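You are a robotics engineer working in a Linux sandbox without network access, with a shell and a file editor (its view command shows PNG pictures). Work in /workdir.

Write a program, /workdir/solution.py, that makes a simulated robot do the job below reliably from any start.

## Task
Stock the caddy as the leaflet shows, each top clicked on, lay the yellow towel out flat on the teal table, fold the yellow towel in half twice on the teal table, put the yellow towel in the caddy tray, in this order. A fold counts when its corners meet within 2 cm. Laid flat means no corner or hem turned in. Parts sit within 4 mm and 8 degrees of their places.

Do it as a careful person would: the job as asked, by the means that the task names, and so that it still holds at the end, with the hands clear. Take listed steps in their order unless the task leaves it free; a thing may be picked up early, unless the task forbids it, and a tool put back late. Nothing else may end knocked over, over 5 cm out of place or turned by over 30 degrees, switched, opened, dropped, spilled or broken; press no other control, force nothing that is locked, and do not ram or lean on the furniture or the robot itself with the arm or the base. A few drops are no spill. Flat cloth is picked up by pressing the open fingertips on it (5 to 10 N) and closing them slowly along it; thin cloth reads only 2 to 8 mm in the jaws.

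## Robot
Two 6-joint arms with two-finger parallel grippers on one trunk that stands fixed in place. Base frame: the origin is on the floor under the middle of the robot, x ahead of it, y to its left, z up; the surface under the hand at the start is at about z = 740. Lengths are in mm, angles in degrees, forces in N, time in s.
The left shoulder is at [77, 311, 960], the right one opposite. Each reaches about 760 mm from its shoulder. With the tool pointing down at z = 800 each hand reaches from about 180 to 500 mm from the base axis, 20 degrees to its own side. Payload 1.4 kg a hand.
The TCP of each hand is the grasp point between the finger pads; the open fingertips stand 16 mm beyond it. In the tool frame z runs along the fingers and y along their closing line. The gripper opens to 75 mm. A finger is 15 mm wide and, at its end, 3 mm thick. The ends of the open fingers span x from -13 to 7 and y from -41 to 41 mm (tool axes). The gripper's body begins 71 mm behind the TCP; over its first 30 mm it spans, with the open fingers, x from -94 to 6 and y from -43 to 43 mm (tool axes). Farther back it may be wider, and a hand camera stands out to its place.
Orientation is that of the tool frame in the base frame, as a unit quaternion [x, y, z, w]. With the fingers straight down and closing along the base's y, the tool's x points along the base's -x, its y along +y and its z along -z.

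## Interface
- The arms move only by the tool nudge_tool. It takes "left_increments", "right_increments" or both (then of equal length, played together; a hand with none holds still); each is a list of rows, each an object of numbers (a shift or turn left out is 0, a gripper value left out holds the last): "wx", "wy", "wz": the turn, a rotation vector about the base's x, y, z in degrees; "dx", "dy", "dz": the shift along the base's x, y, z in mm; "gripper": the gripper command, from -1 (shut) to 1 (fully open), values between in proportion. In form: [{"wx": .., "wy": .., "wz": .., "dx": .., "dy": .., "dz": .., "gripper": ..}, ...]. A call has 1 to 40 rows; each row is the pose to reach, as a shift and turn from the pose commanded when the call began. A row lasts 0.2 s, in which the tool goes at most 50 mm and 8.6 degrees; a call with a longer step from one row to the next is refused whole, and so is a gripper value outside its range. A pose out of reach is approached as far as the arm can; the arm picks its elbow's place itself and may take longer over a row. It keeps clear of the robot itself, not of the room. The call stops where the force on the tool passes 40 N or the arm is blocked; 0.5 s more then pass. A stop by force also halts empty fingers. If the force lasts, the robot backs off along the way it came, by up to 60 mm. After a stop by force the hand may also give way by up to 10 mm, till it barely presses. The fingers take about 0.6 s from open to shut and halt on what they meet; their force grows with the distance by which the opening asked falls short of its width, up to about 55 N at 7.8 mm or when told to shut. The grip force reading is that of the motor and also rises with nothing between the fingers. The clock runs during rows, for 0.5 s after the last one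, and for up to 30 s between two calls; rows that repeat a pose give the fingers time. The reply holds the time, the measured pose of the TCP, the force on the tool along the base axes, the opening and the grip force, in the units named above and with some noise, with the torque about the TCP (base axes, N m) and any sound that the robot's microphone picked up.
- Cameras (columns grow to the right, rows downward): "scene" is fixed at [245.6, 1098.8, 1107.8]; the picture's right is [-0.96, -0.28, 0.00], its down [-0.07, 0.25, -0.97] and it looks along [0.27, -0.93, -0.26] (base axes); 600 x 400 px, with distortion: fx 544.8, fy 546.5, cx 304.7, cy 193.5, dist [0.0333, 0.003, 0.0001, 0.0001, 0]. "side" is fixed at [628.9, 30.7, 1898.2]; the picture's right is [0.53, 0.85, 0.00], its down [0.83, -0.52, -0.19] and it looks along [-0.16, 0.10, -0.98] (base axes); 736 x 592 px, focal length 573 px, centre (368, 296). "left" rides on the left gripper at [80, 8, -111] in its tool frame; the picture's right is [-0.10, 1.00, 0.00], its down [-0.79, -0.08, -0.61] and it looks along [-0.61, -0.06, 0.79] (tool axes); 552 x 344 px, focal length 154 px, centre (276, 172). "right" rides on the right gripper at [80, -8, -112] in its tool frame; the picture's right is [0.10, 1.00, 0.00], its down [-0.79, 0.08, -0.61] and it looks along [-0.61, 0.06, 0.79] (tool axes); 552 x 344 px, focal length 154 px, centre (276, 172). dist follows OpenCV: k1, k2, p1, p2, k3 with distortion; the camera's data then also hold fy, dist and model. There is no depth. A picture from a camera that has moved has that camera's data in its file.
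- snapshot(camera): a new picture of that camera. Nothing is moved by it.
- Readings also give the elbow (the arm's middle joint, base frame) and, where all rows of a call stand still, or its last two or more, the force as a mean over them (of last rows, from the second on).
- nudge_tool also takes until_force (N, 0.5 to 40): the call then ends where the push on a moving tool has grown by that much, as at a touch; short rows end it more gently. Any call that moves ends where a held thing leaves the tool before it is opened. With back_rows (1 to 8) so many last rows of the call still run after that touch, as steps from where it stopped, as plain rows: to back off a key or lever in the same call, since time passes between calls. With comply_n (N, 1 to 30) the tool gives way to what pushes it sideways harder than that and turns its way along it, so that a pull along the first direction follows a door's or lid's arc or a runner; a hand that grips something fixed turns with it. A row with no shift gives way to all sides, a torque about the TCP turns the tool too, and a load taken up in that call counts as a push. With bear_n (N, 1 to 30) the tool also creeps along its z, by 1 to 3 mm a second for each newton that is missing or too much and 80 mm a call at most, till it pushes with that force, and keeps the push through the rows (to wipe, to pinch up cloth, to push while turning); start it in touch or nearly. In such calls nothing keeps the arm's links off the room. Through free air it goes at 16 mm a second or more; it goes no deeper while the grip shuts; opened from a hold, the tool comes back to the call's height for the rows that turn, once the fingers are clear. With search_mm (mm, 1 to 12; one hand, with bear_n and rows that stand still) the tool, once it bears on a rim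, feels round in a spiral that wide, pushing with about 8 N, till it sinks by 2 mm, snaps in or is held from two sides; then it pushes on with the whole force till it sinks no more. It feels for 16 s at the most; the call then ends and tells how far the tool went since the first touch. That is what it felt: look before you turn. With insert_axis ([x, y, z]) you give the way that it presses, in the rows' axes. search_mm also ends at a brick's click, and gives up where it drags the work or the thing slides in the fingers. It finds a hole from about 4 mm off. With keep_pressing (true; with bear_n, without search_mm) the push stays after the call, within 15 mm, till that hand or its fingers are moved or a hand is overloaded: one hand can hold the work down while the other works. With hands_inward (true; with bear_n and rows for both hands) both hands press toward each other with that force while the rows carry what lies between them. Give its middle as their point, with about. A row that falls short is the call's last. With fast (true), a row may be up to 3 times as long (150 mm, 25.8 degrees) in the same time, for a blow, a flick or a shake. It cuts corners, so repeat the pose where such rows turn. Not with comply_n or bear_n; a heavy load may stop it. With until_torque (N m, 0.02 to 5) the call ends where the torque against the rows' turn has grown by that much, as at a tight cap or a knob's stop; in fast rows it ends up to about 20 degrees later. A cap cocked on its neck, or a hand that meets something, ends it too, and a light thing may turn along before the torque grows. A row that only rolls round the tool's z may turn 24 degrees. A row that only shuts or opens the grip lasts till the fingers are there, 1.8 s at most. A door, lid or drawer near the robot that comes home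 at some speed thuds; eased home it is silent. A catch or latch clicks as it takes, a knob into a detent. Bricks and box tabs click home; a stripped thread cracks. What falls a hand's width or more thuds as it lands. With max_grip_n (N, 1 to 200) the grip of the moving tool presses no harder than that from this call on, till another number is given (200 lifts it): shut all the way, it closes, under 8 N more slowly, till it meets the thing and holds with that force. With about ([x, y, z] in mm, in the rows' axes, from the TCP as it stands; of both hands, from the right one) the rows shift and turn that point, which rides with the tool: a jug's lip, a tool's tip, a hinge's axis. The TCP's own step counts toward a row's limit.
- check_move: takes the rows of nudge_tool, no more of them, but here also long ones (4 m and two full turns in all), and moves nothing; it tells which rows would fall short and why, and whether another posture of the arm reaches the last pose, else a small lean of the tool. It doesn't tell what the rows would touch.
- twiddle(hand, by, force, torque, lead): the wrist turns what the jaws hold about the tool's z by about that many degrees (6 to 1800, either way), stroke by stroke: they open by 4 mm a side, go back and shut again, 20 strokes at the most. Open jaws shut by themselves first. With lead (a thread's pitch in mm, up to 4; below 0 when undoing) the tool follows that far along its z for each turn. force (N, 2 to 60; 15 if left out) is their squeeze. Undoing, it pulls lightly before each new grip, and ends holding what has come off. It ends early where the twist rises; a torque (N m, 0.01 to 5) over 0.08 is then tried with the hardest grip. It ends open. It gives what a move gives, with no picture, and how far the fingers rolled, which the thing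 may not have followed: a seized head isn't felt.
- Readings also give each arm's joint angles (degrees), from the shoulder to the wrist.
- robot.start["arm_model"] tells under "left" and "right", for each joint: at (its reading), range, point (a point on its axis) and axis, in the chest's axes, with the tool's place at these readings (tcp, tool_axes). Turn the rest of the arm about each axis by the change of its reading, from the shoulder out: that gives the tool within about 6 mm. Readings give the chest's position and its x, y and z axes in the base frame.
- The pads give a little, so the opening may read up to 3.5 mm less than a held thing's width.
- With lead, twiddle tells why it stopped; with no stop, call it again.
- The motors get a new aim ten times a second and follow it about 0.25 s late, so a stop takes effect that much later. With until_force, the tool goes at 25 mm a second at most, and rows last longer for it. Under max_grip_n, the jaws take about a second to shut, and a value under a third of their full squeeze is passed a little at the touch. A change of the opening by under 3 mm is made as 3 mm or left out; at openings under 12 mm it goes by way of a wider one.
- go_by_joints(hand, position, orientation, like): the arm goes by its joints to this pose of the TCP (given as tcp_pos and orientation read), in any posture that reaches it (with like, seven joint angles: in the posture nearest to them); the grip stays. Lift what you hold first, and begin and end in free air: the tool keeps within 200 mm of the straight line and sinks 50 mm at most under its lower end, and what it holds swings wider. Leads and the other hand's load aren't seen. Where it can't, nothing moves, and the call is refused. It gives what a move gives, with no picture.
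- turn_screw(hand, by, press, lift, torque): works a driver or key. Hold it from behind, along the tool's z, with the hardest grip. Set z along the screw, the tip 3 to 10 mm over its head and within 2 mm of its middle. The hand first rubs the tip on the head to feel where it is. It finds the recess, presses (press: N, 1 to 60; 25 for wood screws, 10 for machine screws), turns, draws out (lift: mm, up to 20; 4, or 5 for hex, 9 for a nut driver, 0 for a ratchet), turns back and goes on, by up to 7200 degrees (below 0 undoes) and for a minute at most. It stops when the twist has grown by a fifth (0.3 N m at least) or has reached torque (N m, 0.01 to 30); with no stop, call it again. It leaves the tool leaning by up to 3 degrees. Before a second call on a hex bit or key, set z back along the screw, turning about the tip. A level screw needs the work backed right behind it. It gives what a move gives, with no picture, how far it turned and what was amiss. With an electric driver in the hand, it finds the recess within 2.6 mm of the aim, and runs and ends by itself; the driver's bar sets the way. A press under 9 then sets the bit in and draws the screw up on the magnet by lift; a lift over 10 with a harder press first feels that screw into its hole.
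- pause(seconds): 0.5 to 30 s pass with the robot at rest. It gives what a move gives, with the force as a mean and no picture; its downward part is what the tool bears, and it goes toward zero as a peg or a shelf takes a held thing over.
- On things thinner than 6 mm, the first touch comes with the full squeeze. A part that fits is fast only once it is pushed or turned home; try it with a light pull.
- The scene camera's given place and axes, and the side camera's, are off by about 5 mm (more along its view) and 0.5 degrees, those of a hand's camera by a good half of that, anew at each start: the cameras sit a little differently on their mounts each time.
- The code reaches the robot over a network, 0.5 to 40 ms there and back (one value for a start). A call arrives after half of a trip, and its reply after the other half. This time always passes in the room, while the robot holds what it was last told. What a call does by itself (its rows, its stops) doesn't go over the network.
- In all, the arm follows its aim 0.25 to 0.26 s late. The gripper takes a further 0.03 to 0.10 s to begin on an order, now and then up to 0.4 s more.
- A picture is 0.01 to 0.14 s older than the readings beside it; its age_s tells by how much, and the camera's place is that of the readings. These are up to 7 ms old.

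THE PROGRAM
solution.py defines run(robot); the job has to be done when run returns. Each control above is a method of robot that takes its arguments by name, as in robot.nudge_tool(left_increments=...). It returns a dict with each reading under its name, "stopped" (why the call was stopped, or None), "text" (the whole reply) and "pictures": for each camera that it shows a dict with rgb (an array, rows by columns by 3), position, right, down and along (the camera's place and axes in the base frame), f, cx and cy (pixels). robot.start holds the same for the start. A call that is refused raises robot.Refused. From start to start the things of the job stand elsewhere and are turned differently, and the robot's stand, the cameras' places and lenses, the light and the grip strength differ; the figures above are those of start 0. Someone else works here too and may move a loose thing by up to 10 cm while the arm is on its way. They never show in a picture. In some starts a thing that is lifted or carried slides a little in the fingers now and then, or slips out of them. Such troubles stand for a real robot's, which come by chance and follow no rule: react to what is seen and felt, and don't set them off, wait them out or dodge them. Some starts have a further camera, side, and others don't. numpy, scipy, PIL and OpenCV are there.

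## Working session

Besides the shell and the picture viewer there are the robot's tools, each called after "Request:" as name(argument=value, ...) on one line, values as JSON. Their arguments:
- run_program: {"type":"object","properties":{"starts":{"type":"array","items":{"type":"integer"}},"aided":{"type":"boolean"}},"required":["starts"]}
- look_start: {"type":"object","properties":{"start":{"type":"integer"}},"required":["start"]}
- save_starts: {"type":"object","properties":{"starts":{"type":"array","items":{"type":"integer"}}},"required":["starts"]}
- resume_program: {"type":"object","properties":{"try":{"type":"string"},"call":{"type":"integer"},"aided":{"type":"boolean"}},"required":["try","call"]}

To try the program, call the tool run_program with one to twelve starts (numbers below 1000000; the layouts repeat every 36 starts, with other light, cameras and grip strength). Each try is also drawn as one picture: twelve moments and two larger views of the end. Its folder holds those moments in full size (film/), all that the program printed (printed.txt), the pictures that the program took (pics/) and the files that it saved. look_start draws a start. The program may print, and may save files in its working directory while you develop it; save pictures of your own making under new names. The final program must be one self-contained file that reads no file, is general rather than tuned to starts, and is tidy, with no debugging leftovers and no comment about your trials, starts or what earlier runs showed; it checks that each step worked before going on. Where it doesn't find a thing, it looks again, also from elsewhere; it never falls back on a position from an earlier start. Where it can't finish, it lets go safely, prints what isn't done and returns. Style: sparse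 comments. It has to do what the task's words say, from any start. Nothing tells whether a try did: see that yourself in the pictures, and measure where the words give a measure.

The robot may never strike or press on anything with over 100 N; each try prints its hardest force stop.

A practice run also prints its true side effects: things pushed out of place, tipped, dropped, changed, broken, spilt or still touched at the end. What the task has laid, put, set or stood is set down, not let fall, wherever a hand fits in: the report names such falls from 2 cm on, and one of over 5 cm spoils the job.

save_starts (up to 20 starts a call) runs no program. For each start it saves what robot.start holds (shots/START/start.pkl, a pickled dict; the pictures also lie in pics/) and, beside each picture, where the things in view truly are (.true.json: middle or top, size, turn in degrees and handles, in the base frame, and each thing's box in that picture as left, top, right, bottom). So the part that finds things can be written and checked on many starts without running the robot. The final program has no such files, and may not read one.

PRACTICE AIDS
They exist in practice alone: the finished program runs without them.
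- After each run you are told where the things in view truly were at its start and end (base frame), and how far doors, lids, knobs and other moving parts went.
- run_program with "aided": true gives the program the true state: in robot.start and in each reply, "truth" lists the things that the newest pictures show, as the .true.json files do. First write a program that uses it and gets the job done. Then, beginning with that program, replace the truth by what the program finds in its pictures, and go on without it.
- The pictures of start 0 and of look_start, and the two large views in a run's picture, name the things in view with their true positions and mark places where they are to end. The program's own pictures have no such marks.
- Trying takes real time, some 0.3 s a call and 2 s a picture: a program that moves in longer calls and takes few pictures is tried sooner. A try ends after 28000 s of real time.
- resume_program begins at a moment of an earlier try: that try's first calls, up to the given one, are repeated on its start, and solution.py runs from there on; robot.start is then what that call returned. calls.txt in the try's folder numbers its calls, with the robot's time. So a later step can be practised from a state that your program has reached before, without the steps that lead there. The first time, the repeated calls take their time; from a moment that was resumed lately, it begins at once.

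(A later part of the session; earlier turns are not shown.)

```bash
cd /workdir; cat src/d_parts.py
```

```text
class Kind:
    """A turned part: its convex pieces as (radius, height) profiles, the shade, radius and height of its top,
    the shade and height of its side, how high over its foot the fingertips end, and where between them it sits."""

    def __init__(self, pieces, top, side, tips, depth):
        self.top, self.side, self.tips, self.depth = top, side, tips, depth
        self.radius = max(r for piece in pieces for r, _ in piece)
        self.height = max(z for piece in pieces for _, z in piece)
        self.clouds = [rings(piece) for piece in pieces]

    def grasp(self, R):
        """The TCP's place, counted from the foot, for a tool in this attitude. A flat one takes it with the very tips."""
        lowest, flat = min((R @ [x, 0, TIP])[2] for x in (-8, 5)), R[2, 2] > -0.65
        return np.r_[-(R @ [-1, 0, self.depth + 6 * flat])[:2], self.tips + 3.3 * flat - lowest]

    def skin(self):
        """Points on the side and on the top, counted from the middle, their normals, and which are on the top."""
        side = [(self.radius, z) for z in np.linspace(3, 0.8 * self.clouds[0][:, 2].max(), 5)]
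        points = rings(side + [(share * self.top[1], self.top[2]) for share in (0.5, 0.9)], 12)
        on_top = np.arange(len(points)) >= 60
        return points - self.height / 2 * UP, unit(unit(points * [1, 1, 0]) + 1.5 * on_top[:, None] * UP), on_top


KINDS = {
    "bottle": Kind([[(19.9, 0), (19.9, 70), (17, 76.5), (9, 81.5)], [(8, 81.5), (8, 97.3)]],
                   ("white", 17, 80), ("navy", 38), 38, 0),
    "tin": Kind([[(25.6, 0), (25.6, 38.5), (24.8, 39.7)]], ("cream", 23, 39), ("green", 10), 21, 6),
    "applicator": Kind([[(24, 0), (24, 25), (23, 28.3)], [(6.5, 28.3), (6.5, 38)]], ("grey", 22, 29), ("orange", 10), 17, 10),
    "cap": Kind([[(11.3, 0), (11.3, 17.5), (10.3, 19.2)]], ("purple", 11, 16), ("purple", 10), 3, 8),
    "lid": Kind([[(29.3, 0), (29.3, 11), (28.5, 12.2)]], ("green", 29, 11), ("green", 7), 2, 11),
    "grip": Kind([[(12.7, 0), (14.6, 21), (14.6, 24.5), (12.5, 26.6)]], ("black", 14, 20), ("black", 13), 9, 4),
}


def silhouette(view, kind, origin, axes):
    """Points of a part's outline, their outward normals in the picture and their weights."""
    clouds = [cloud @ axes.T + origin for cloud in kind.clouds]
    hulls = []
    for cloud in clouds:
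        pixels = view.project(cloud)
        order = cv2.convexHull(np.float32(pixels), returnPoints=False).ravel()
        along = np.roll(pixels[order], -1, 0) - pixels[order]
        hulls.append((cloud[order], pixels[order], unit(np.c_[along[:, 1], -along[:, 0]]), norm(along, axis=1)))
    pieces = []
    for hull in hulls:
        corners, _, normals, lengths = hull
        counts = np.clip(lengths / 2.5, 1, 15).astype(int)
        edge = np.repeat(np.arange(len(counts)), counts)
        share = np.concatenate([(np.arange(count) + 0.5) / count for count in counts])
        points = corners[edge] + share[:, None] * (np.roll(corners, -1, 0) - corners)[edge]
        outside = view.sees(points)
        for other in hulls:
            if other is not hull:
                outside &= ((view.project(points)[:, None] - other[1]) * other[2]).sum(2).max(1) > 1
        pieces.append((points[outside], normals[edge][outside], np.minimum(lengths / counts / 2.5, 1)[edge][outside]))
    return [np.concatenate(column) for column in zip(*pieces)]


def match_outline(view, points, normals, trust, span):
    found, size = find_edges(view.rgb, view.project(points), normals, span)
    good = (size > 6) & (sample(view.clear, found + 2 * normals) > 0.9)
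    return points, normals, found, trust * good


class Part(Landmark):
    """A part with its foot at a height over the table. It stands upright, or else slants toward a bearing."""

    def __init__(self, name, xy, foot=0.0, toward=None, slant=0.0):
        super().__init__(xy)
        self.name, self.kind, self.foot, self.toward = name, KINDS[name], foot, toward
        self.axes = np.eye(3) if self.upright else swung(np.eye(3), -heading(toward), slant)

    @property
    def upright(self):
        return self.toward is None

    @property
    def origin(self):
        return at_height(self.pose, self.foot)

    def clouds(self):
        return [cloud @ self.axes.T + self.origin for cloud in self.kind.clouds]

    def grasp(self, R):
        return self.origin + self.axes @ self.kind.grasp(self.axes.T @ R)

    def outline(self, view):
        outline = silhouette(view, self.kind, self.origin, self.axes)
        shown = outline[0][:, 2] > TABLE + Caddy.BLOCK + 1 if self.foot else slice(None)
        return [column[shown] for column in outline]

    def match(self, view, span):
        points, normals, trust = self.outline(view)
        near = np.clip((480 - norm(self.origin - view.p)) / 300, 0, 0.6)
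        return match_outline(view, points, normals, trust * near * self.upright, span)

    def refine(self, views, spans=(4, 3, 2, 2)):
        """Fits the place to the outline in the views; returns the share of the outline that is matched."""
        for span in spans:
            H, g, hits, count = 0.02 * np.eye(2), np.zeros(2), 0, 0
            for view in views:
                match = match_outline(view, *self.outline(view), span)
                miss, weight, gradient, _ = equations(view, *match, 0.35 * span)
                J = gradient[:, :2]
                H, g = H + J.T @ (J * weight[:, None]), g + J.T @ (weight * miss)
                hits, count = np.add((hits, count), support(view, match))
            self.pose[:2] -= np.linalg.solve(H, g)
        self.first = self.pose.copy()
        return hits / max(count, 15)

    def gap(self, points):
        offset, half = (points - self.origin) @ self.axes, self.kind.height / 2
        return np.maximum(norm(offset[..., :2], axis=-1) - self.kind.radius, np.abs(offset[..., 2] - half) - half)

    @classmethod
    def search(cls, name, views, grid, others):
        """The best place for the part on the grid, outside the other things, or None."""
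        kind, distance = KINDS[name], norm(grid.patch(60), axis=2)
        shade, radius, height = kind.top
        top = grid.average(views, lambda view: view.shade(shade), height, 0.05)[0]
        side = grid.average(views, lambda view: view.shade(kind.side[0]), kind.side[1], 0.05, kind.radius)[0]
        teal = grid.average(views, lambda view: view.teal, 0, 0.05)[0]
        score = (mean_under(top, distance < radius - 1) * (0.5 + mean_under(side, distance < 6))
                 - mean_under(top, (distance > radius + 4) & (distance < radius + 12)) / (1 + (shade != kind.side[0]))
                 - mean_under(teal, distance < kind.radius - 3))
        score *= np.minimum(4 * mean_under(teal, (distance > kind.radius + 4) & (distance < kind.radius + 25)), 1)
        score[np.min([norm(grid.xy - view.model.base[:2], axis=2) for view in views], axis=0) > 760] = 0
        for other in others:
            score[other.gap(grid.points(0)) < kind.radius - 6] = 0
        found = []
        while len(found) < 3 and score.max() > 0.45:
            xy, best = grid.best(score)
            near = sorted(views, key=lambda view: norm(view.p - at_height(xy, 0)))[:8]
            tries = [cls(name, xy + shift) for shift in ((0, 0), (-6, 0), (6, 0), (0, -6), (0, 6))]
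            matched, part = max(((part.refine(near), part) for part in tries), key=lambda item: item[0])
            found.append((best * matched * (matched > 0.4), part))
            part.score = (round(best, 2), round(matched, 2), round(grid.best(np.where(norm(grid.xy - xy, axis=2) < 35, 0, score))[1], 2))  #dev
            part.rival = grid.best(np.where(norm(grid.xy - xy, axis=2) < 35, 0, score))[0]  #dev
            score[(norm(grid.xy - xy, axis=2) < 25) | (score < found[-1][0])] = 0
        best, part = max(found, key=lambda item: item[0], default=(0, None))
        return part if best > 0.28 else None

    @classmethod
    def fallen(cls, name, views, xy, caddy):
        """The part round that place, lying on the table or lodged in the caddy, as its shades show it; or None."""
        kind, random = KINDS[name], np.random.default_rng(0)
        shades = [blur(np.dstack([view.shade(kind.side[0]), view.shade(kind.top[0])]), 1) for view in views]
        skin, normals, on_top = kind.skin()
        poses, spread = np.tile(np.r_[at_height(xy, 35), 0, 0, 0], (3000, 1)), np.repeat([14, 1], 3)
        for share in (1, 0.3, 0.25, 0.2, 0.15, 0.1, 0.07, 0.05, 0.03):
            poses = poses + share * spread * random.standard_normal(poses.shape)
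            lying = (np.abs(caddy.local(poses[:, :3])[:, :2]) > Caddy.HALF).any(1)
            poses[lying, 2], poses[lying, 5] = TABLE + kind.radius, 0
            poses[:, 3:] = unit(poses[:, 3:])
            first = unit(np.cross(poses[:, 3:], UP))
            frames = np.stack([first, np.cross(poses[:, 3:], first), poses[:, 3:]], axis=1)
            points, hits, shown = poses[:, None, :3] + skin @ frames, 0.0, 1e-6
            for view, shade in zip(views, shades):
                (values, seen), rays = view.read(shade, points), view.p - points
                area = seen * np.maximum((rays * (normals @ frames)).sum(2), 0) / norm(rays, axis=2) ** 3 * (caddy.gap(points) > 0)
                hits, shown = hits + (area * np.where(on_top, values[..., 1], values[..., 0])).sum(1), shown + area.sum(1)
            best = np.argsort(0.4 * shown - hits)[:40]
            poses, agreed = np.tile(poses[best], (25, 1)), (hits / shown)[best[0]]
        axis = unit(poses[:8, 3:].mean(0))
        foot = poses[:8, :3].mean(0) - kind.height / 2 * axis
        note("fallen", name, "agreed", agreed, "centre", poses[:8, :3].mean(0), "toward", bearing(axis), "slant", np.degrees(np.arccos(axis[2])))  #dev
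        return cls(name, foot, foot[2] - TABLE, bearing(axis), np.degrees(np.arccos(axis[2]))) if agreed > 0.5 else None


class Held:
    """A part in the jaws, with its pose in the tool frame and its looks there."""

    def __init__(self, part, view):
        self.name, self.kind, (p, R) = part.name, part.kind, view.tool()
        self.origin, self.axes = (part.origin - p) @ R, R.T @ part.axes
        self.looks = np.log(blur(view.rgb, 0.7) + 8)

    def pose(self, tool):
        return tool[0] + tool[1] @ self.origin, tool[1] @ self.axes

    def cover(self, view, mask, value, grow=0):
        for cloud in self.kind.clouds:
            paint(mask, view.project_tool(cloud @ self.axes.T + self.origin), value, grow)

    def has_slid(self, view):
        mask, looks, costs = np.zeros_like(view.clear), np.log(blur(view.rgb, 0.7) + 8), []
        self.cover(view, mask, 1)
        rows, columns = np.nonzero(mask * cv2.erode(view.clear, np.ones((13, 1))))
        for shift in range(-12, 13):
            change = looks[np.clip(rows + shift, 0, len(looks) - 1), columns] - self.looks[rows, columns]
            costs.append(np.minimum(norm(change - np.median(change, axis=0), axis=1), 0.5).mean())
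        return min(costs[11:14]) - min(costs) > 0.02 or min(costs) > 0.4

    def fit(self, view, moved):
        """Fits a slide and a turn in the jaws to the outline; returns the share of it that is matched, and the pose."""
        tool, firmness = view.tool(), np.diag(np.array([2.0, 0.6, 8.0, np.radians(3)]) ** -2)
        slide = np.column_stack([np.cross([0, 1, 0], self.axes[:, 2]), [0, 1, 0], self.axes[:, 2]])
        for span in (4, 3, 3, 2, 2, 2):
            swing = turn([0, moved[3], 0])
            origin, axes = swing @ self.origin + slide @ moved[:3], swing @ self.axes
            match = match_outline(view, *silhouette(view, self.kind, tool[0] + tool[1] @ origin, tool[1] @ axes), span)
            miss, weight, gradient, _ = equations(view, *match, 0.35 * span)
            J = np.c_[gradient @ tool[1] @ slide, (gradient * np.cross(tool[1][:, 1], match[0] - tool[0])).sum(1)]
            moved = moved - np.linalg.solve(J.T @ (J * weight[:, None]) + firmness, J.T @ (weight * miss) + firmness @ moved)
        hits, count = support(view, match)
        return hits / max(count, 10) - 0.005 * moved @ firmness @ moved, origin, axes, moved

    def follow(self, view):
        """Keeps the pose up to date. Returns False where the part has slid and its outline isn't found."""
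        if not self.has_slid(view):
            return True
        fits = [self.fit(view, np.array([x, 0, z, 0.0])) for z in (0, -4, -8, -12) for x in (0, -4, 4)]
        matched, self.origin, self.axes, moved = max(fits, key=lambda fit: fit[0])
        note("SLID", self.name, matched, moved * [1, 1, 1, 57.3])  #dev
        self.looks = np.log(blur(view.rgb, 0.7) + 8)
        return matched > 0.55


class Heap:
    """The room that the towel takes up."""

    def __init__(self, outline, height=45.0):
        self.corners = cv2.convexHull(np.float32(outline))[:, 0].astype(float)
        along = unit(np.roll(self.corners, -1, 0) - self.corners)
        self.normals, self.height = np.c_[along[:, 1], -along[:, 0]], height

    def gap(self, points):
        beside = (points[..., :2] @ self.normals.T - (self.corners * self.normals).sum(1)).max(-1)
        return np.maximum(beside, points[..., 2] - TABLE - np.clip(3 - 0.4 * beside, 3, self.height))

    @classmethod
    def search(cls, views):
        grid = Grid((120, -800), (900, 700), 5)
        yellow, seen = grid.average(views, lambda view: view.shade("yellow"), 12, 0.02)
        count, labels, stats, _ = cv2.connectedComponentsWithStats(np.uint8((yellow > 0.5 * seen) & (seen > 0.3)))
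        if count < 2 or stats[1:, 4].max() < 200:
            return None
        return cls(grid.xy[labels == 1 + np.argmax(stats[1:, 4])])


class Leaflet(Landmark):
    """The leaflet's stand, a tent of card; its place is the middle of its front edge."""

    WIDTH, DEPTH, HEIGHT = 420.0, 193.0, 265.0

    def gap(self, points):
        x, y, z = np.moveaxis(self.local(points), -1, 0)
        across, rise = unit(np.array([self.HEIGHT, self.DEPTH / 2]))
        return np.maximum((np.abs(x - self.DEPTH / 2) - self.DEPTH / 2) * across + z * rise, np.abs(y) - self.WIDTH / 2)

    @classmethod
    def search(cls, views):
        grid = Grid((300, -400), (950, 900), 5)
        white, teal = (grid.average(views, lambda view: view.shade(name), 0, 0.05)[0] for name in ("white", "teal"))
        patch, found = grid.patch(280), []
        for yaw in range(-40, 41, 2):
            x, beyond = patch @ heading(yaw), np.abs(patch @ heading(yaw + 90)) - cls.WIDTH / 2
            score = (mean_under(white - teal, (x > 0) & (x < 30) & (beyond < 0))
                     + mean_under(teal - white, (x < 0) & (x > -25) & (beyond < 0))
                     + 0.3 * mean_under(teal - white, (x > 0) & (x < 60) & (beyond > 0) & (beyond < 25)))
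            found.append((*grid.best(score), yaw))
        xy, score, yaw = max(found, key=lambda item: item[1])
        return cls(xy, np.radians(yaw)) if score > 0.6 else None
```

```bash
cd /workdir; cat src/g_stock.py
```

```text
class Stocker:
    """Puts the bottle, the applicator and the tin into their wells, and clicks each one's top on."""

    PAIRS = (("bottle", "cap"), ("applicator", "grip"), ("tin", "lid"))
    OVERLAP = {"cap": 13.5, "grip": 10.0, "lid": 10.0}
    HOVER = 15.0
    TILTS = (0, 15, 25, 32, 38, 43, 48, 51, 56, 60, 64, -12, -20, -26, -33, -40, -47)
    SHIFTS = [(0, 0), (0, 0)] + [1.8 * heading(angle) for angle in (0, 180, 90, 270)]

    def __init__(self, cell):
        self.cell, self.scene, self.rig = cell, cell.scene, cell.rig

    def run(self):
        for base, top in self.PAIRS:
            self.install(base, None)
            self.install(top, base)

    def goal(self, name, base):
        """Where the part's foot ends, and the height at which it meets the rim."""
        if base is None:
            well = self.scene.caddy.well(name)
            return at_height(well, Caddy.FLOOR + 3), well[2] + 1
        under = self.scene.parts[base]
        rim = under.origin[2] + under.kind.height
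        return np.r_[under.xy, rim - self.OVERLAP[name]], rim

    def install(self, name, base):
        for _ in range(12):
            checkpoint(self, name)  #dev
            part = self.scene.parts.get(name) or self.cell.seek(name)
            plan = part.upright and self.plan_direct(part, base)
            if not plan:
                self.relay(part)
                continue
            arm, picking, placing = plan
            if self.pick(arm, part, picking) and self.seat(arm, name, base, placing):
                return
        raise Failure("the %s is not in its place" % name)

    def best_yaw(self, arm, part, tilt, opening, but, force=0.0, least=20.0):
        """The cheapest attitude with that tilt to the part's axis in which the arm can hold it, and its cost."""
        obstacles, radial, options = self.scene.obstacles(part, *but), arm.radial(part.xy), []
        for turned in range(-90, 91, 15) if part.upright else wrap(part.toward - radial + np.array([0, 180])):
            R = part.axes @ attitude(radial + turned, tilt)
            p = part.grasp(R)
            room, hidden = clearance([(p, R)], opening, obstacles), max(165 - (p + R @ arm.model.mount)[0], 0)
            if room > 2.5:
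                options.append((abs(turned) / 9 + 3 * max(12 - room, 0) ** 1.3 + hidden, turned, p, R))
        best = (np.inf, None)
        for cost, _, p, R in sorted(options, key=lambda option: option[:2]):
            if cost >= best[0]:
                break
            room = clearance([arm.model.command(p, R, -force * UP)], opening, [Trunk], table=False) if force else 99
            bend = min(arm.model.bend(p, R), arm.model.bend(p + 45 * UP, R) + 6)
            cost += 1.2 * max(52 - bend, 0) + 8 * max(14 - room, 0)
            if bend > least and room > 4 and cost < best[0]:
                best = (cost, R)
        return best

    @staticmethod
    def gape(part):
        return min(2 * part.kind.radius + (22 if part.upright else 15), OPEN)

    def plan_direct(self, part, base):
        arm, foot, plans = self.cell.left, self.goal(part.name, base)[0], []
        for tilt in (0, 10, 20, 28, -10):
            first, picking = self.best_yaw(arm, part, tilt, self.gape(part), [], least=42)
            if picking is not None:
                second, placing = self.best_yaw(arm, Part(part.name, foot, foot[2] - TABLE), tilt, 2 * part.kind.radius + 9,
                                                [part, self.scene.parts.get(base)], 26 if base else 5)
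                plans.append((first + second + 0.25 * abs(tilt), picking, placing))
        cost, picking, placing = min(plans, key=lambda plan: plan[0], default=(np.inf, None, None))
        note("direct", part.name, [round(plan[0], 1) for plan in plans])  #dev
        return (arm, picking, placing) if cost < np.inf else None

    def free_spots(self, part):
        """Places on the table with room round them that the left hand reaches nearly upright, the best first."""
        grid = Grid((self.cell.near_edge() + 55, -140), (560, 420), 15)
        room = np.min([thing.gap(grid.points(0)) for thing in self.scene.obstacles(part)], axis=0) - part.kind.radius
        reach = norm(grid.xy - self.cell.left.model.base[:2], axis=2)
        cost = 2 * np.maximum(60 - room, 0) + np.maximum(reach - 430, 0) + 0.15 * norm(grid.xy - part.xy, axis=2)
        cost[(room < 22) | (reach < 240) | (reach > 540) | (norm(grid.xy - part.xy, axis=2) < 40)] = np.inf
        spots = []
        while len(spots) < 8 and cost.min() < np.inf:
            spots.append(grid.best(-cost)[0])
            cost[norm(grid.xy - spots[-1], axis=2) < 45] = np.inf
        return spots

    def plan_relay(self, part, spots, tilts):
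        plans = []
        for arm, tilt in itertools.product(self.cell.arms, tilts):
            first, picking = self.best_yaw(arm, part, tilt, self.gape(part), [])
            for rank, spot in enumerate(spots if picking is not None else ()):
                second, placing = self.best_yaw(arm, spot, tilt, self.gape(spot), [part])
                if placing is not None:
                    plans.append((first + second + 0.4 * abs(tilt - tilts[0]) + 2 * rank, arm, picking, placing, spot))
                    break
        return min(plans, key=lambda plan: plan[0], default=None)

    def relay(self, part):
        """Stands a part that is awkward to reach, or has fallen over, on a better spot; or first turns it round."""
        places, kind = self.free_spots(part), part.kind
        plan = self.plan_relay(part, [Part(part.name, xy) for xy in places], self.TILTS)
        if not plan and not part.upright:
            spots = [Part(part.name, xy - kind.height / 2 * heading(toward), kind.radius, toward, 90)
                     for xy in places for toward in self.cell.left.radial(xy) + np.array([180, 108])]
            plan = self.plan_relay(part, spots, (90, 75, 105, 120, 132, -90, -105, -75, -60))
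        if not plan:
            raise Failure("the %s is out of reach" % part.name)
        _, arm, picking, placing, spot = plan
        note("relay", part.name, arm.side, part.xy, spot.xy, spot.toward, np.degrees(np.arccos(-picking[2, 2])), np.degrees(np.arccos(-placing[2, 2])))  #dev
        if self.pick(arm, part, picking):
            self.set_down(arm, spot, placing)
        elif not self.scene.parts.get(part.name, part).upright:
            self.cell.seek(part.name)

    def still_there(self, arm, part):
        """Looks at the part; where it has been moved, finds it again."""
        view = arm.snap()
        self.scene.register(view)
        if not part.upright:
            return view, part
        fresh = Part(part.name, part.xy)
        matched = fresh.refine([view])
        note("look", part.name, matched, fresh.xy - part.xy, self.cell.truth(part.name, fresh.origin, view))  #dev
        if matched > 0.45 and norm(fresh.xy - part.xy) < 4:
            self.cell.take_in(arm, view)
            return view, fresh
        del self.scene.parts[part.name]
        self.cell.take_in(arm, view)
        self.scene.parts[part.name] = part
        if not self.cell.spot(part.name, [view], self.cell.table_grid(part.xy)):
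            self.cell.seek(part.name)
        return None, None

    def pick(self, arm, part, R):
        kind, opening = part.kind, self.gape(part)
        above = max(45, kind.height - kind.tips + 12)
        p = part.grasp(R)
        hover = arm.within_reach(p + above * UP, R, bend=14)
        if hover is None or self.cell.go(arm, hover, R, opening) or not self.still_there(arm, part)[0]:
            return False
        p = part.grasp(R)
        arm.trust_readings()
        stopped = arm.move(Step(p + 25 * UP, R, pace=25), Step(p + 5 * UP, R, pace=12))
        view, fresh = (None, None) if stopped else self.still_there(arm, part)
        if view is None:
            arm.move(Step(hover, R))
            return False
        p = arm.pose()[0] + fresh.grasp(R) - view.tool()[0]
        arm.trust_readings()
        arm.move(Step(p, R, 2 * kind.radius + 8, rows=2), rest=0)
        arm.settle(p, R, 1.5, 1)
        arm.move(Step(p, R, 2 * kind.radius - 4, rows=3), Step(p, R, 0.0), rest=2)
        note("shut", part.name, arm.width, arm.pose()[0] - p)  #dev
        if not -6 < arm.width - 2 * kind.radius < 3:
            arm.move(Step(p, R, OPEN, rows=3), Step(hover, R, pace=25))
            return False
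        view = arm.snap()
        self.scene.register(view)
        if part.upright:
            fresh.refine([view])
        arm.held = Held(fresh, view)
        note("held", arm.held.origin, self.cell.truth(part.name, fresh.origin, view))  #dev
        del self.scene.parts[part.name]
        arm.move(Step(p + 15 * UP, R, pace=10), rest=0)
        return self.keeps(arm)

    def keeps(self, arm):
        """Whether the part is still in the jaws; if not, finds it again."""
        held = arm.held
        if -6 < arm.width - 2 * held.kind.radius < 3:
            return True
        note("LOST", held.name, arm.width)  #dev
        p, R = arm.pose()
        arm.held, self.scene.parts[held.name] = None, Part(held.name, p)
        arm.move(Step(p + 30 * UP, R, OPEN, rows=3))
        self.cell.seek(held.name)
        return False

    def carry(self, arm, foot, R, but=()):
        for _ in range(3):
            stopped = self.cell.go(arm, foot - R @ arm.held.origin, R, but=but)
            if not self.keeps(arm):
                return False
            if not stopped:
                return True
        raise Failure("the %s hand is blocked" % arm.side)

    def release(self, arm, p, R):
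        kind, arm.held = arm.held.kind, None
        arm.move(Step(p, R, rows=2), Step(p, R, 2 * kind.radius - 2, rows=1), Step(p, R, 2 * kind.radius + 9, rows=4),
                 Step(p, R), Step(p + (kind.height - kind.tips + 10) * UP, R, pace=12), rest=0)

    def set_down(self, arm, spot, R):
        if not self.carry(arm, spot.origin + (self.HOVER + 5) * UP, R):
            return
        view = arm.snap()
        arm.held.follow(view)
        p, R = self.aim(arm, view, spot.origin, spot.axes[:, 2])[:2]
        arm.trust_readings()
        arm.move(Step(p + 6 * UP, R, pace=6), Step(p - 4 * UP, R, pace=3))
        note("set down", arm.pose()[0] - p)  #dev
        arm.trust_readings()
        self.release(arm, arm.pose()[0] + 2 * UP, R)
        self.scene.parts[spot.name] = spot

    def put_aside(self, arm):
        """Stands the held part on the table, to take a new hold of it."""
        held = arm.held
        tool = arm.pose()
        part, tilt = Part(held.name, held.pose(tool)[0]), np.degrees(np.arccos(-tool[1][2, 2]))
        for spot in (Part(held.name, xy) for xy in self.free_spots(part)):
            R = self.best_yaw(arm, spot, tilt, self.gape(spot), [])[1]
            if R is not None:
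                return self.set_down(arm, spot, R)
        raise Failure("there is no room to put the %s down" % held.name)

    def aim(self, arm, view, foot, axis=UP):
        """The tool's pose that puts the held part on that spot with that axis, and how far it is off to the side."""
        (p, R), seen = arm.pose(), view.tool()
        origin, axes = arm.held.pose(seen)
        note("aim", (foot - origin), self.cell.truth(arm.held.name, origin, view, True))  #dev
        swing = turn(np.cross(axes[:, 2], axis))
        return p + foot - seen[0] - swing @ (origin - seen[0]), swing @ R, norm((foot - origin)[:2])

    def line_up(self, arm, name, base, R, shift, arrived):
        """Lowers the held part by stages to just over its seat. Returns the tool's pose at the seat, and its depth."""
        gaps, checked = [10, 7, 5, 4], arrived
        while True:
            foot, rim = self.goal(name, base)
            if not arrived and not self.carry(arm, np.r_[foot[:2], rim + self.HOVER], R, [self.scene.parts.get(base)]):
                return None
            view = self.cell.look(arm)
            if not checked and not self.cell.check_caddy(arm, view):
                checked = True
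                continue
            if not arm.held.follow(view):
                return self.put_aside(arm)
            foot, rim = self.goal(name, base)
            p, R, off = self.aim(arm, view, foot + np.r_[shift, 0])
            if not gaps or (len(gaps) < 3 and off < 1):
                return p, R, rim - foot[2]
            arrived = checked = True
            arm.trust_readings()
            arm.move(Step(p + (rim - foot[2] + gaps.pop(0)) * UP, R, pace=5))
            if not self.keeps(arm):
                return None

    def press(self, arm, p, R):
        """Pushes harder and harder till the top snaps on."""
        for force in range(6, 31, 4):
            if "snap" in self.rig.heard or arm.move(Step(p, R, force=-force * UP, rows=3)):
                break
            note("push", force, arm.pose()[0] - p, arm.force, self.rig.heard)  #dev
        arm.move(Step(p, R, rows=3), rest=0)
        return "snap" in self.rig.heard

    def seat(self, arm, name, base, R):
        for attempt, shift in enumerate(self.SHIFTS):
            lined = self.line_up(arm, name, base, R, shift, attempt > 0)
            if lined is None:
                return False
            (p, R, depth), self.rig.heard = lined, ""
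            arm.trust_readings()
            arm.move(Step(p - UP, R, pace=2.5))
            note("peck", shift, arm.pose()[0] - p, "depth", depth, arm.force)  #dev
            if not self.keeps(arm):
                return False
            if arm.pose()[0][2] > p[2] + depth - 4 and attempt >= (name != "grip"):
                self.rig.call("nudge_tool", left_increments=[{}] * 3, bear_n=10, search_mm=3, insert_axis=[0, 0, -1])
                arm.trust_readings()
                note("search", arm.pose()[0] - p, arm.force, self.rig.heard, self.rig.readings["text"].splitlines()[-3:])  #dev
            at = arm.pose()[0]
            if at[2] < p[2] + depth - 4 and (base is None or self.press(arm, at, R)):
                self.release(arm, at, R)
                return self.confirm(arm, name, base)
            arm.move(Step(p + (depth + self.HOVER + 3) * UP, R, pace=6))
        self.put_aside(arm)
        return False

    def confirm(self, arm, name, base):
        """Looks whether the part sits in its place."""
        foot, (p, R) = self.goal(name, base)[0], arm.pose()
        height = foot[2] - TABLE if base else Caddy.FLOOR
        arm.move(Step(p + 15 * UP, R, 65))
        self.scene.caddy.filled.add(name)
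        view, part = self.cell.look(arm), Part(name, foot, height)
        matched, off = part.refine([view], (3, 2, 2)), part.xy - foot[:2]
        note("placed", name, matched, off, self.cell.truth(name, part.origin, view))  #dev
        if base is None and (matched < 0.3 or norm(off) > 4):
            if self.cell.spot(name, [view], self.cell.table_grid(foot[:2])):
                self.scene.caddy.filled.discard(name)
                return False
        self.scene.parts[name] = Part(name, foot[:2] + off * min(0.6, 0.8 / (norm(off) + 1e-6)), height)
        return True
```

```bash
cd /workdir; cat src/f_look.py src/y_main.py src/z_dev.py tail_t.py
```

```text
class Cell:
    """The robot and what it knows: looking, finding things and getting about."""

    # x, y, height, yaw, tilt and lean of the left hand and of the right hand.
    SURVEY = [((310, 300, 250, 0, 0, 0), (320, -290, 250, 0, 0, 0)),
              ((350, 390, 200, -45, 0, 15), (330, -80, 220, 60, 15, 0)),
              ((390, 270, 160, 70, 0, -25), (450, -60, 190, 20, 25, 5)),
              ((320, 190, 160, 25, -8, 10), (290, -130, 170, 105, 0, -15)),
              ((490, 130, 200, -15, 28, 0), (420, -230, 170, -50, -5, 25)),
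              ((420, -10, 190, -45, 22, 0), (270, -380, 200, 50, 0, 0)),
              ((270, 130, 180, -95, -5, 10), (500, -300, 220, 30, 25, -15))]

    def __init__(self, robot):
        self.rig = Rig(robot)
        self.left, self.right = self.arms = self.rig.arms
        self.scene = Scene(arm.model for arm in self.arms)

    def other(self, arm):
        return self.right if arm is self.left else self.left

    def survey(self):
        views = {arm: [View(arm.model, arm.q, arm.width, self.rig.robot.start["pictures"][arm.side])]
                 for arm in self.arms}
        for poses in self.SURVEY:
            self.rig.swing({arm: (at_height(pose, pose[2]), attitude(*pose[3:])) for arm, pose in zip(self.arms, poses)})
            for arm in self.arms:
                views[arm].append(arm.snap())
        scene, every = self.scene, views[self.left] + views[self.right]
        scene.caddy = Caddy.search(views[self.left]) or Caddy.search(every, range(-40, 50, 10))
        if scene.caddy is None:
            raise Failure("the caddy is not in sight")
        rim = scene.caddy.world(rings([(150, 25)]))
        for arm in self.arms:
            fit_fingers(views[arm])
            for view in sorted(views[arm], key=lambda view: -view.sees(rim).sum() / norm(view.p - rim.mean(0))):
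                view.place()
                scene.add(view)
            for view in views[arm]:
                view.place()
                view.mask_hand()
            scene.find_table([view for view in every if view.marks])
        scene.leaflet, scene.towel = Leaflet.search(every), Heap.search(every)
        for name in KINDS:
            self.spot(name, every, self.table_grid())
        for view in every:
            scene.register(view)
        scene.views = [view for view in every if view.marks]
        scene.kept = len(scene.views)
        scene.adjust(3)
        for view in every:
            view.forget()
        self.report("survey")  #dev

    def near_edge(self):
        edge = self.scene.edges.get("near")
        return edge.xy[0] if edge else self.scene.caddy.xy[0] - Caddy.HALF[0]

    def table_grid(self, around=None, reach=170):
        left = self.scene.edges["left"].xy[1] if "left" in self.scene.edges else 650.0
        low, high = np.array([self.near_edge(), -650.0]), np.array([self.near_edge() + 640, min(left, 650)])
        if around is not None:
            low, high = np.maximum(low, around - reach), np.minimum(high, around + reach)
        return Grid(low, high, 3)

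    def only(self, name, views):
        """The views, blind where the other parts are."""
        clouds = [cloud for part in self.scene.parts.values() if part.name != name for cloud in part.clouds()]
        return [view.without(clouds) for view in views]

    def spot(self, name, views, grid):
        scene = self.scene
        part = Part.search(name, self.only(name, views), grid, scene.obstacles(scene.parts.get(name), scene.towel, Trunk))
        if part:
            scene.parts[name] = part
        return part

    def look(self, arm):
        view = arm.snap()
        self.take_in(arm, view)
        return view

    def take_in(self, arm, view):
        clear = view.clear.copy()
        if arm.held:
            arm.held.cover(view, view.clear, 0, 3)
        self.scene.add(view)
        view.clear = clear

    def go(self, arm, p, R, opening=None, but=()):
        if norm((self.other(arm).pose()[0] - p)[:2]) < 400 or (self.other(arm).pose()[0][1] - p[1]) * arm.sign > -300:
            self.park(self.other(arm))
        arm.trust_readings()
        return arm.move(*arm.route(p, R, self.scene.obstacles(*but), opening))

    def routes(self, goals):
        """Routes of equal length for the hands, and how near they come to each other."""
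        routes = {arm: arm.route(*goal, self.scene.obstacles(), OPEN) for arm, goal in goals.items()}
        count = max(map(len, routes.values()))
        routes = {arm: steps + steps[-1:] * (count - len(steps)) for arm, steps in routes.items()}
        bodies = [[arm.model.body(step.p, step.R) for step in routes[arm]] if arm in routes
                  else [arm.model.body(*arm.pose())] * count for arm in self.arms]
        return routes, min(map(apart, *bodies))

    def go_together(self, goals):
        routes, room = self.routes(goals)
        if room < 25 + 35 * (len(goals) == 1):
            for arm in self.arms:
                self.park(arm)
            routes = self.routes(goals)[0]
        for arm in goals:
            arm.trust_readings()
        return self.rig.move(routes)

    def park(self, arm):
        p, R = at_height((250, 430 * arm.sign), 200), attitude(20 * arm.sign)
        if norm(arm.pose()[0] - p) > 30:
            arm.trust_readings()
            arm.move(*arm.route(p, R, self.scene.obstacles()))

    def vantage(self, arm, xy, distance, turned=0.0):
        """A free pose from which the arm's camera has the place in sight."""
        yaw = arm.radial(xy) + turned
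        for tilt in (0, 10, 20, 30, 40, 50):
            R = attitude(yaw, tilt)
            p = at_height(xy, 0) - distance * R[:, 2]
            p[2] = max(p[2], TABLE + 135)
            if arm.model.reaches(p, R, 48) and clearance([(p, R)], OPEN, self.scene.obstacles()) > 15:
                return p, R
        return None

    def nearest_arm(self, xy):
        return min(self.arms, key=lambda arm: norm(xy - arm.model.base[:2]))

    def seek(self, name):
        """Looks for a part round the place where it was last seen, and then all over the table."""
        old = self.scene.parts.get(name)
        last = self.scene.caddy.xy - [0, 280] if old is None else old.xy
        views = []
        for shift in ((0, 0), (-90, -110), (110, 100), (110, -110), (-90, 110), (40, -300), (240, 0), (-40, 330)):
            xy = np.maximum(last + shift, [self.near_edge() + 70, -600])
            arm = self.nearest_arm(xy)
            pose = self.vantage(arm, xy, 190)
            if pose:
                self.go(arm, *pose, OPEN)
                views.append(self.look(arm))
                part = self.spot(name, views, self.table_grid()) or self.spot(name, views[-1:], self.table_grid())
                if part:
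                    return part
        return self.seek_fallen(name, views, self.table_grid(last, 320))

    def seek_fallen(self, name, views, grid):
        """Looks from several sides at the places that have most of the part's shade."""
        scene = self.scene
        shade = grid.average(self.only(name, views), lambda view: view.shade(KINDS[name].side[0]), 30, 0.05)[0]
        score = mean_under(shade, disc(5)) * (scene.leaflet.gap(grid.points(0)) > 0 if scene.leaflet else 1)
        for _ in range(2):
            xy, views = grid.best(score)[0], []
            arm = self.nearest_arm(xy)
            for turned, shift in ((-60, -50), (0, 0), (60, 50)):
                pose = self.vantage(arm, xy - shift * heading(arm.radial(xy) + 90), 150, turned)
                if pose and not self.go(arm, *pose, OPEN):
                    views.append(self.look(arm))
            part = len(views) > 1 and Part.fallen(name, self.only(name, views), xy, scene.caddy)
            note("fallen at", xy, len(views), DEV.get('truth', {}).get(NAMES[name]))  #dev
            if part:
                scene.parts[name] = part
                return part
            score[norm(grid.xy - xy, axis=2) < 60] = 0
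        raise Failure("the %s is not to be found" % name)

    def check_caddy(self, arm, view):
        """Whether the caddy is where it was; if not, finds it again."""
        view = view.without([cloud for part in self.scene.parts.values() for cloud in part.clouds()])
        if arm.held:
            arm.held.cover(view, view.clear, 0, 3)
        hits, count = support(view, Landmark.match(self.scene.caddy, view, 3), 1.5)
        note("caddy support", hits, count)  #dev
        if count < 12 or hits > 0.35 * count:
            return True
        self.seek_caddy(arm)
        return False

    def recheck_caddy(self, view):
        """Finds the caddy in a view that doesn't show it where it was."""
        if all(mark[0] is not self.scene.caddy for mark in view.marks):
            note("caddy not marked")  #dev
            self.find_caddy([view])

    def find_caddy(self, views):
        scene, old = self.scene, self.scene.caddy
        caddy = Caddy.search(views, np.degrees(old.pose[2]) + np.arange(-30, 31, 3)) if views else None
        if caddy:
            caddy.filled, scene.caddy = old.filled, caddy
            caddy.refine(views)
            for part in scene.parts.values():
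                if part.foot > 0:
                    part.pose[:2] = caddy.world(old.local(part.origin))[:2]
        return caddy

    def seek_caddy(self, arm):
        views = []
        for shift, turned in (((-30, -40), 0), ((-60, 60), -25), ((0, -140), 30)):
            pose = self.vantage(arm, self.scene.caddy.xy + shift, 240, turned)
            if pose:
                self.go(arm, *pose)
                views.append(arm.snap())
        if not self.find_caddy(views):
            raise Failure("the caddy is not to be found")
        for view in views:
            self.take_in(arm, view)

    def withdraw(self):
        """Sets down what a hand still holds, and takes the hands clear."""
        for arm in self.arms:
            if arm.held or arm.asked < 20:
                p, R = arm.pose()
                arm.trust_readings()
                arm.move(Step(*tip_pose(p + tip_of(R), 0, R), pace=5), until_force=12)
                (p, R), arm.held = arm.pose(), None
                arm.move(Step(p, R, min(arm.width + 20, OPEN), rows=4), Step(p + 80 * UP, R, pace=15))
            self.park(arm)


def run(robot):
    cell, left = Cell(robot), ["stock the caddy", "lay the towel flat, fold it twice and put it in the tray"]
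    try:
        cell.survey()
        for worker in (Stocker, Folder):
            worker(cell).run()
            left.pop(0)
    except (Failure, robot.Refused) as failure:
        print("Not done: %s (%s)." % ("; ".join(left), failure))
    try:
        cell.withdraw()
    except (Failure, robot.Refused) as failure:
        print("The hands are not parked (%s)." % failure)


import os, pickle, time, traceback
DEV = {'t0': time.time(), 'log': None, 'n': 0, 'time': 0}
cv2.setNumThreads(1)
np.set_printoptions(precision=1, suppress=True, linewidth=200)


def note(*words):
    text = ' '.join('%.2f' % w if isinstance(w, (float, np.floating)) else str(w) for w in words)
    print('[%d %.0fs %.0fr]' % (DEV['n'], DEV['time'], time.time() - DEV['t0']), text, file=DEV['log'], flush=True)


def keep(name, rgb):
    if DEV['log'] or DEV.get('dir'):
        cv2.imwrite(os.path.join(DEV.get('dir', '.'), '%04d_%s.png' % (DEV['n'], name)), np.clip(rgb, 0, 255).astype(np.uint8)[..., ::-1])


class Recorder:
    def __init__(self, robot):
        self.robot, self.start, self.Refused = robot, robot.start, robot.Refused
        self.file = open('calls.pkl', 'wb'); DEV['log'] = open('notes.txt', 'w'); self.put('start', {}, robot.start)

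    def put(self, name, args, reply):
        r = dict(reply)
        if 'truth' in r: DEV['truth'] = {t['name']: t for t in r['truth']}
        DEV['time'] = r.get('time', DEV['time'])
        r['pictures'] = {k: dict(p, rgb=cv2.imencode('.png', p['rgb'])[1]) for k, p in r.get('pictures', {}).items()}
        pickle.dump((name, args, r), self.file); self.file.flush()

    def __getattr__(self, name):
        def call(**args):
            DEV['n'] += 1
            try: reply = getattr(self.robot, name)(**args)
            except self.Refused as e:
                self.put(name, args, {'refused': str(e)}); note('REFUSED', e); raise
            self.put(name, args, reply)
            return reply
        return call


_run = globals().get('run')


def run(robot):
    robot = Recorder(robot)
    try: globals().get('trial', _run)(robot)
    except Exception:
        note(traceback.format_exc()); print(traceback.format_exc()[-300:])


def variant(*values):
    try: return values[int(os.getcwd().split('start')[1].split('_')[0]) % len(values)]
    except Exception: return values[0]


NAMES = {'tin': 'wax tin', 'applicator': 'wax applicator', 'bottle': 'polish bottle', 'lid': 'wax tin lid', 'cap': 'polish cap', 'grip': 'applicator grip'}


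def _offset(self):
    t = DEV.get('truth', {}).get('waxing caddy')
    if t and self.scene.caddy: DEV['off'] = np.r_[self.scene.caddy.xy - t['centre'][:2], 0]
    return DEV.get('off', np.zeros(3))


def _truth(self, name, foot, view=None, held=False):
    t = DEV.get('truth', {}).get(NAMES[name])
    if not t: return ''
    return 'true-est %s tilt %s' % (np.r_[t['centre'][:2], t['centre'][2] - t['size'][2] / 2] + _offset(self) - foot, t.get('tilt'))


def _report(self, tag):
    s = self.scene
    note(tag, 'caddy', s.caddy.pose, 'off', _offset(self), 'leaflet', s.leaflet and s.leaflet.pose, {k: p.xy for k, p in s.parts.items()})


Cell.truth, Cell.report = _truth, _report


class _Out(pickle.Pickler):
    def persistent_id(self, obj):
        if isinstance(obj, type) and globals().get(obj.__name__) is obj: return obj.__name__
        if isinstance(obj, Recorder) or type(obj).__name__ == 'Replay': return 'robot'
        if isinstance(obj, np.ndarray) and obj.ndim > 1 and obj.size > 150000: return 'none'


def checkpoint(state, tag=''):
    if DEV['log']:
        with open('state_%04d.pkl' % DEV['n'], 'wb') as f: _Out(f).dump(state)
        note('checkpoint', tag)


def restore(path, robot):
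    class In(pickle.Unpickler):
        def persistent_load(self, name): return robot if name == 'robot' else None if name == 'none' else globals()[name]
    DEV['n'] = int(path[-8:-4])
    return In(open(path, 'rb')).load()


def _towel(h):
    t = DEV.get('truth', {}).get('yellow towel')
    return (np.array(t['own_corners']) + _offset(h.cell) - [0, 0, TABLE], t) if t else (None, None)


def true_corner(h, xy):
    c, t = _towel(h)
    if c is None: return ''
    k = int(np.argmin(norm(c[:, :2] - xy, axis=1)))
    return 'true %d at %s' % (k, np.r_[c[k, :2] - xy, c[k, 2]])


def _flat(c): return ' '.join('(%d %d %d)' % tuple(p) for p in c.round())


def held(h, grips, tag):
    for arm in grips: keep(tag.replace(' ', '') + '_' + arm.side, arm.snap().rgb)
    try: keep(tag.replace(' ', '') + '_scene', h.rig.call('snapshot', camera='scene')['pictures']['scene']['rgb']) if tag in ('taut', 'over', 'carried') else None
    except Exception: pass
    c, t = _towel(h)
    note(tag, [(arm.side, arm.width, (h.tip(arm) - [0, 0, TABLE]).round()) for arm in grips], '' if c is None else _flat(c))


def show(h, tag):
    c, t = _towel(h); s = h.shape
    g = Grid(h.last - 250, h.last + 250, 1.25)
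    im = np.ascontiguousarray(np.clip(g.average(h.views, lambda v: v.rgb, 3, 0.001)[0], 0, 255).astype(np.uint8))
    f = lambda p: tuple(np.int32(g.cells(p[:2]) + .5))
    if tag != 'end':
        for p in s.outline: cv2.circle(im, f(p), 0, (255, 0, 0), -1)
        for k in s.corners(160): cv2.putText(im, '%d' % k.angle, f(k.xy - 22 * k.inward + [4, -12]), 0, .4, (0, 0, 0))
    if c is not None:
        for k, p in enumerate(c): cv2.circle(im, f(p), 2, (0, 0, 255), 1); cv2.putText(im, '%d:%d' % (k, p[2]), f(p + [-8 * (k - 1.5), 4, 0]), 0, .35, (255, 255, 255))
        note(tag, _flat(c), 'open', t['lies_open'], 'top', t['top_z'] - TABLE, 'area', s.area / 332 ** 2, 'SPREAD', max(norm((a - b)[:2]) for a in c for b in c))
    keep(tag, im)
    if c is not None and t['lies_open'] < 0.6 and s.measure()[2] < 25 or tag == 'end':
        with open('views_%04d.pkl' % DEV['n'], 'wb') as f: pickle.dump([(np.uint8(v.rgb), np.uint8(v.clear), v.p, v.R, v.focal, v.centre) for v in h.views] + [[k.xy for k in s.quad() or []], c], f)


def trial(robot):
    what, turned, tilt = variant(('bottle', 0, -38), ('tin', 40, 62), ('well', 0, 40), ('bottle', -60, 50), (None, 0, 0), ('bottle', 70, -38), (None, 0, 0), ('well', 60, 30), ('applicator', 0, 62), (None, 0, 0), (None, 0, 0), (None, 0, 0))
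    seat, done = Stocker.seat, []

    def forced(self, arm, name, base, R):
        if done or name != {'well': 'tin'}.get(what, what): return seat(self, arm, name, base, R)
        done.append(1); held_ = arm.held
        xy = self.scene.caddy.well('tin')[:2] if what == 'well' else self.free_spots(Part(name, arm.pose()[0]))[0]
        now = np.degrees(np.arccos(-arm.pose()[1][2, 2])) * -np.sign(arm.pose()[1][2, 0] + 1e-9)
        R = attitude(arm.radial(xy) + turned, np.clip(now + tilt, -40, 66))
        centre = at_height(xy, 62 if what == 'well' else np.hypot(held_.kind.radius, held_.kind.height / 2) + 8)
        p = centre - R @ (held_.origin + held_.axes[:, 2] * held_.kind.height / 2)
        self.cell.go(arm, p + 40 * UP, R); arm.move(Step(p, R, pace=10), Step(p, R, OPEN, rows=4), Step(p + 60 * UP, R, pace=15))
        note('FORCED', what, DEV.get('truth', {}).get(NAMES[name]))
        return self.keeps(arm) and False
    Stocker.seat = forced
    _run(robot)
```

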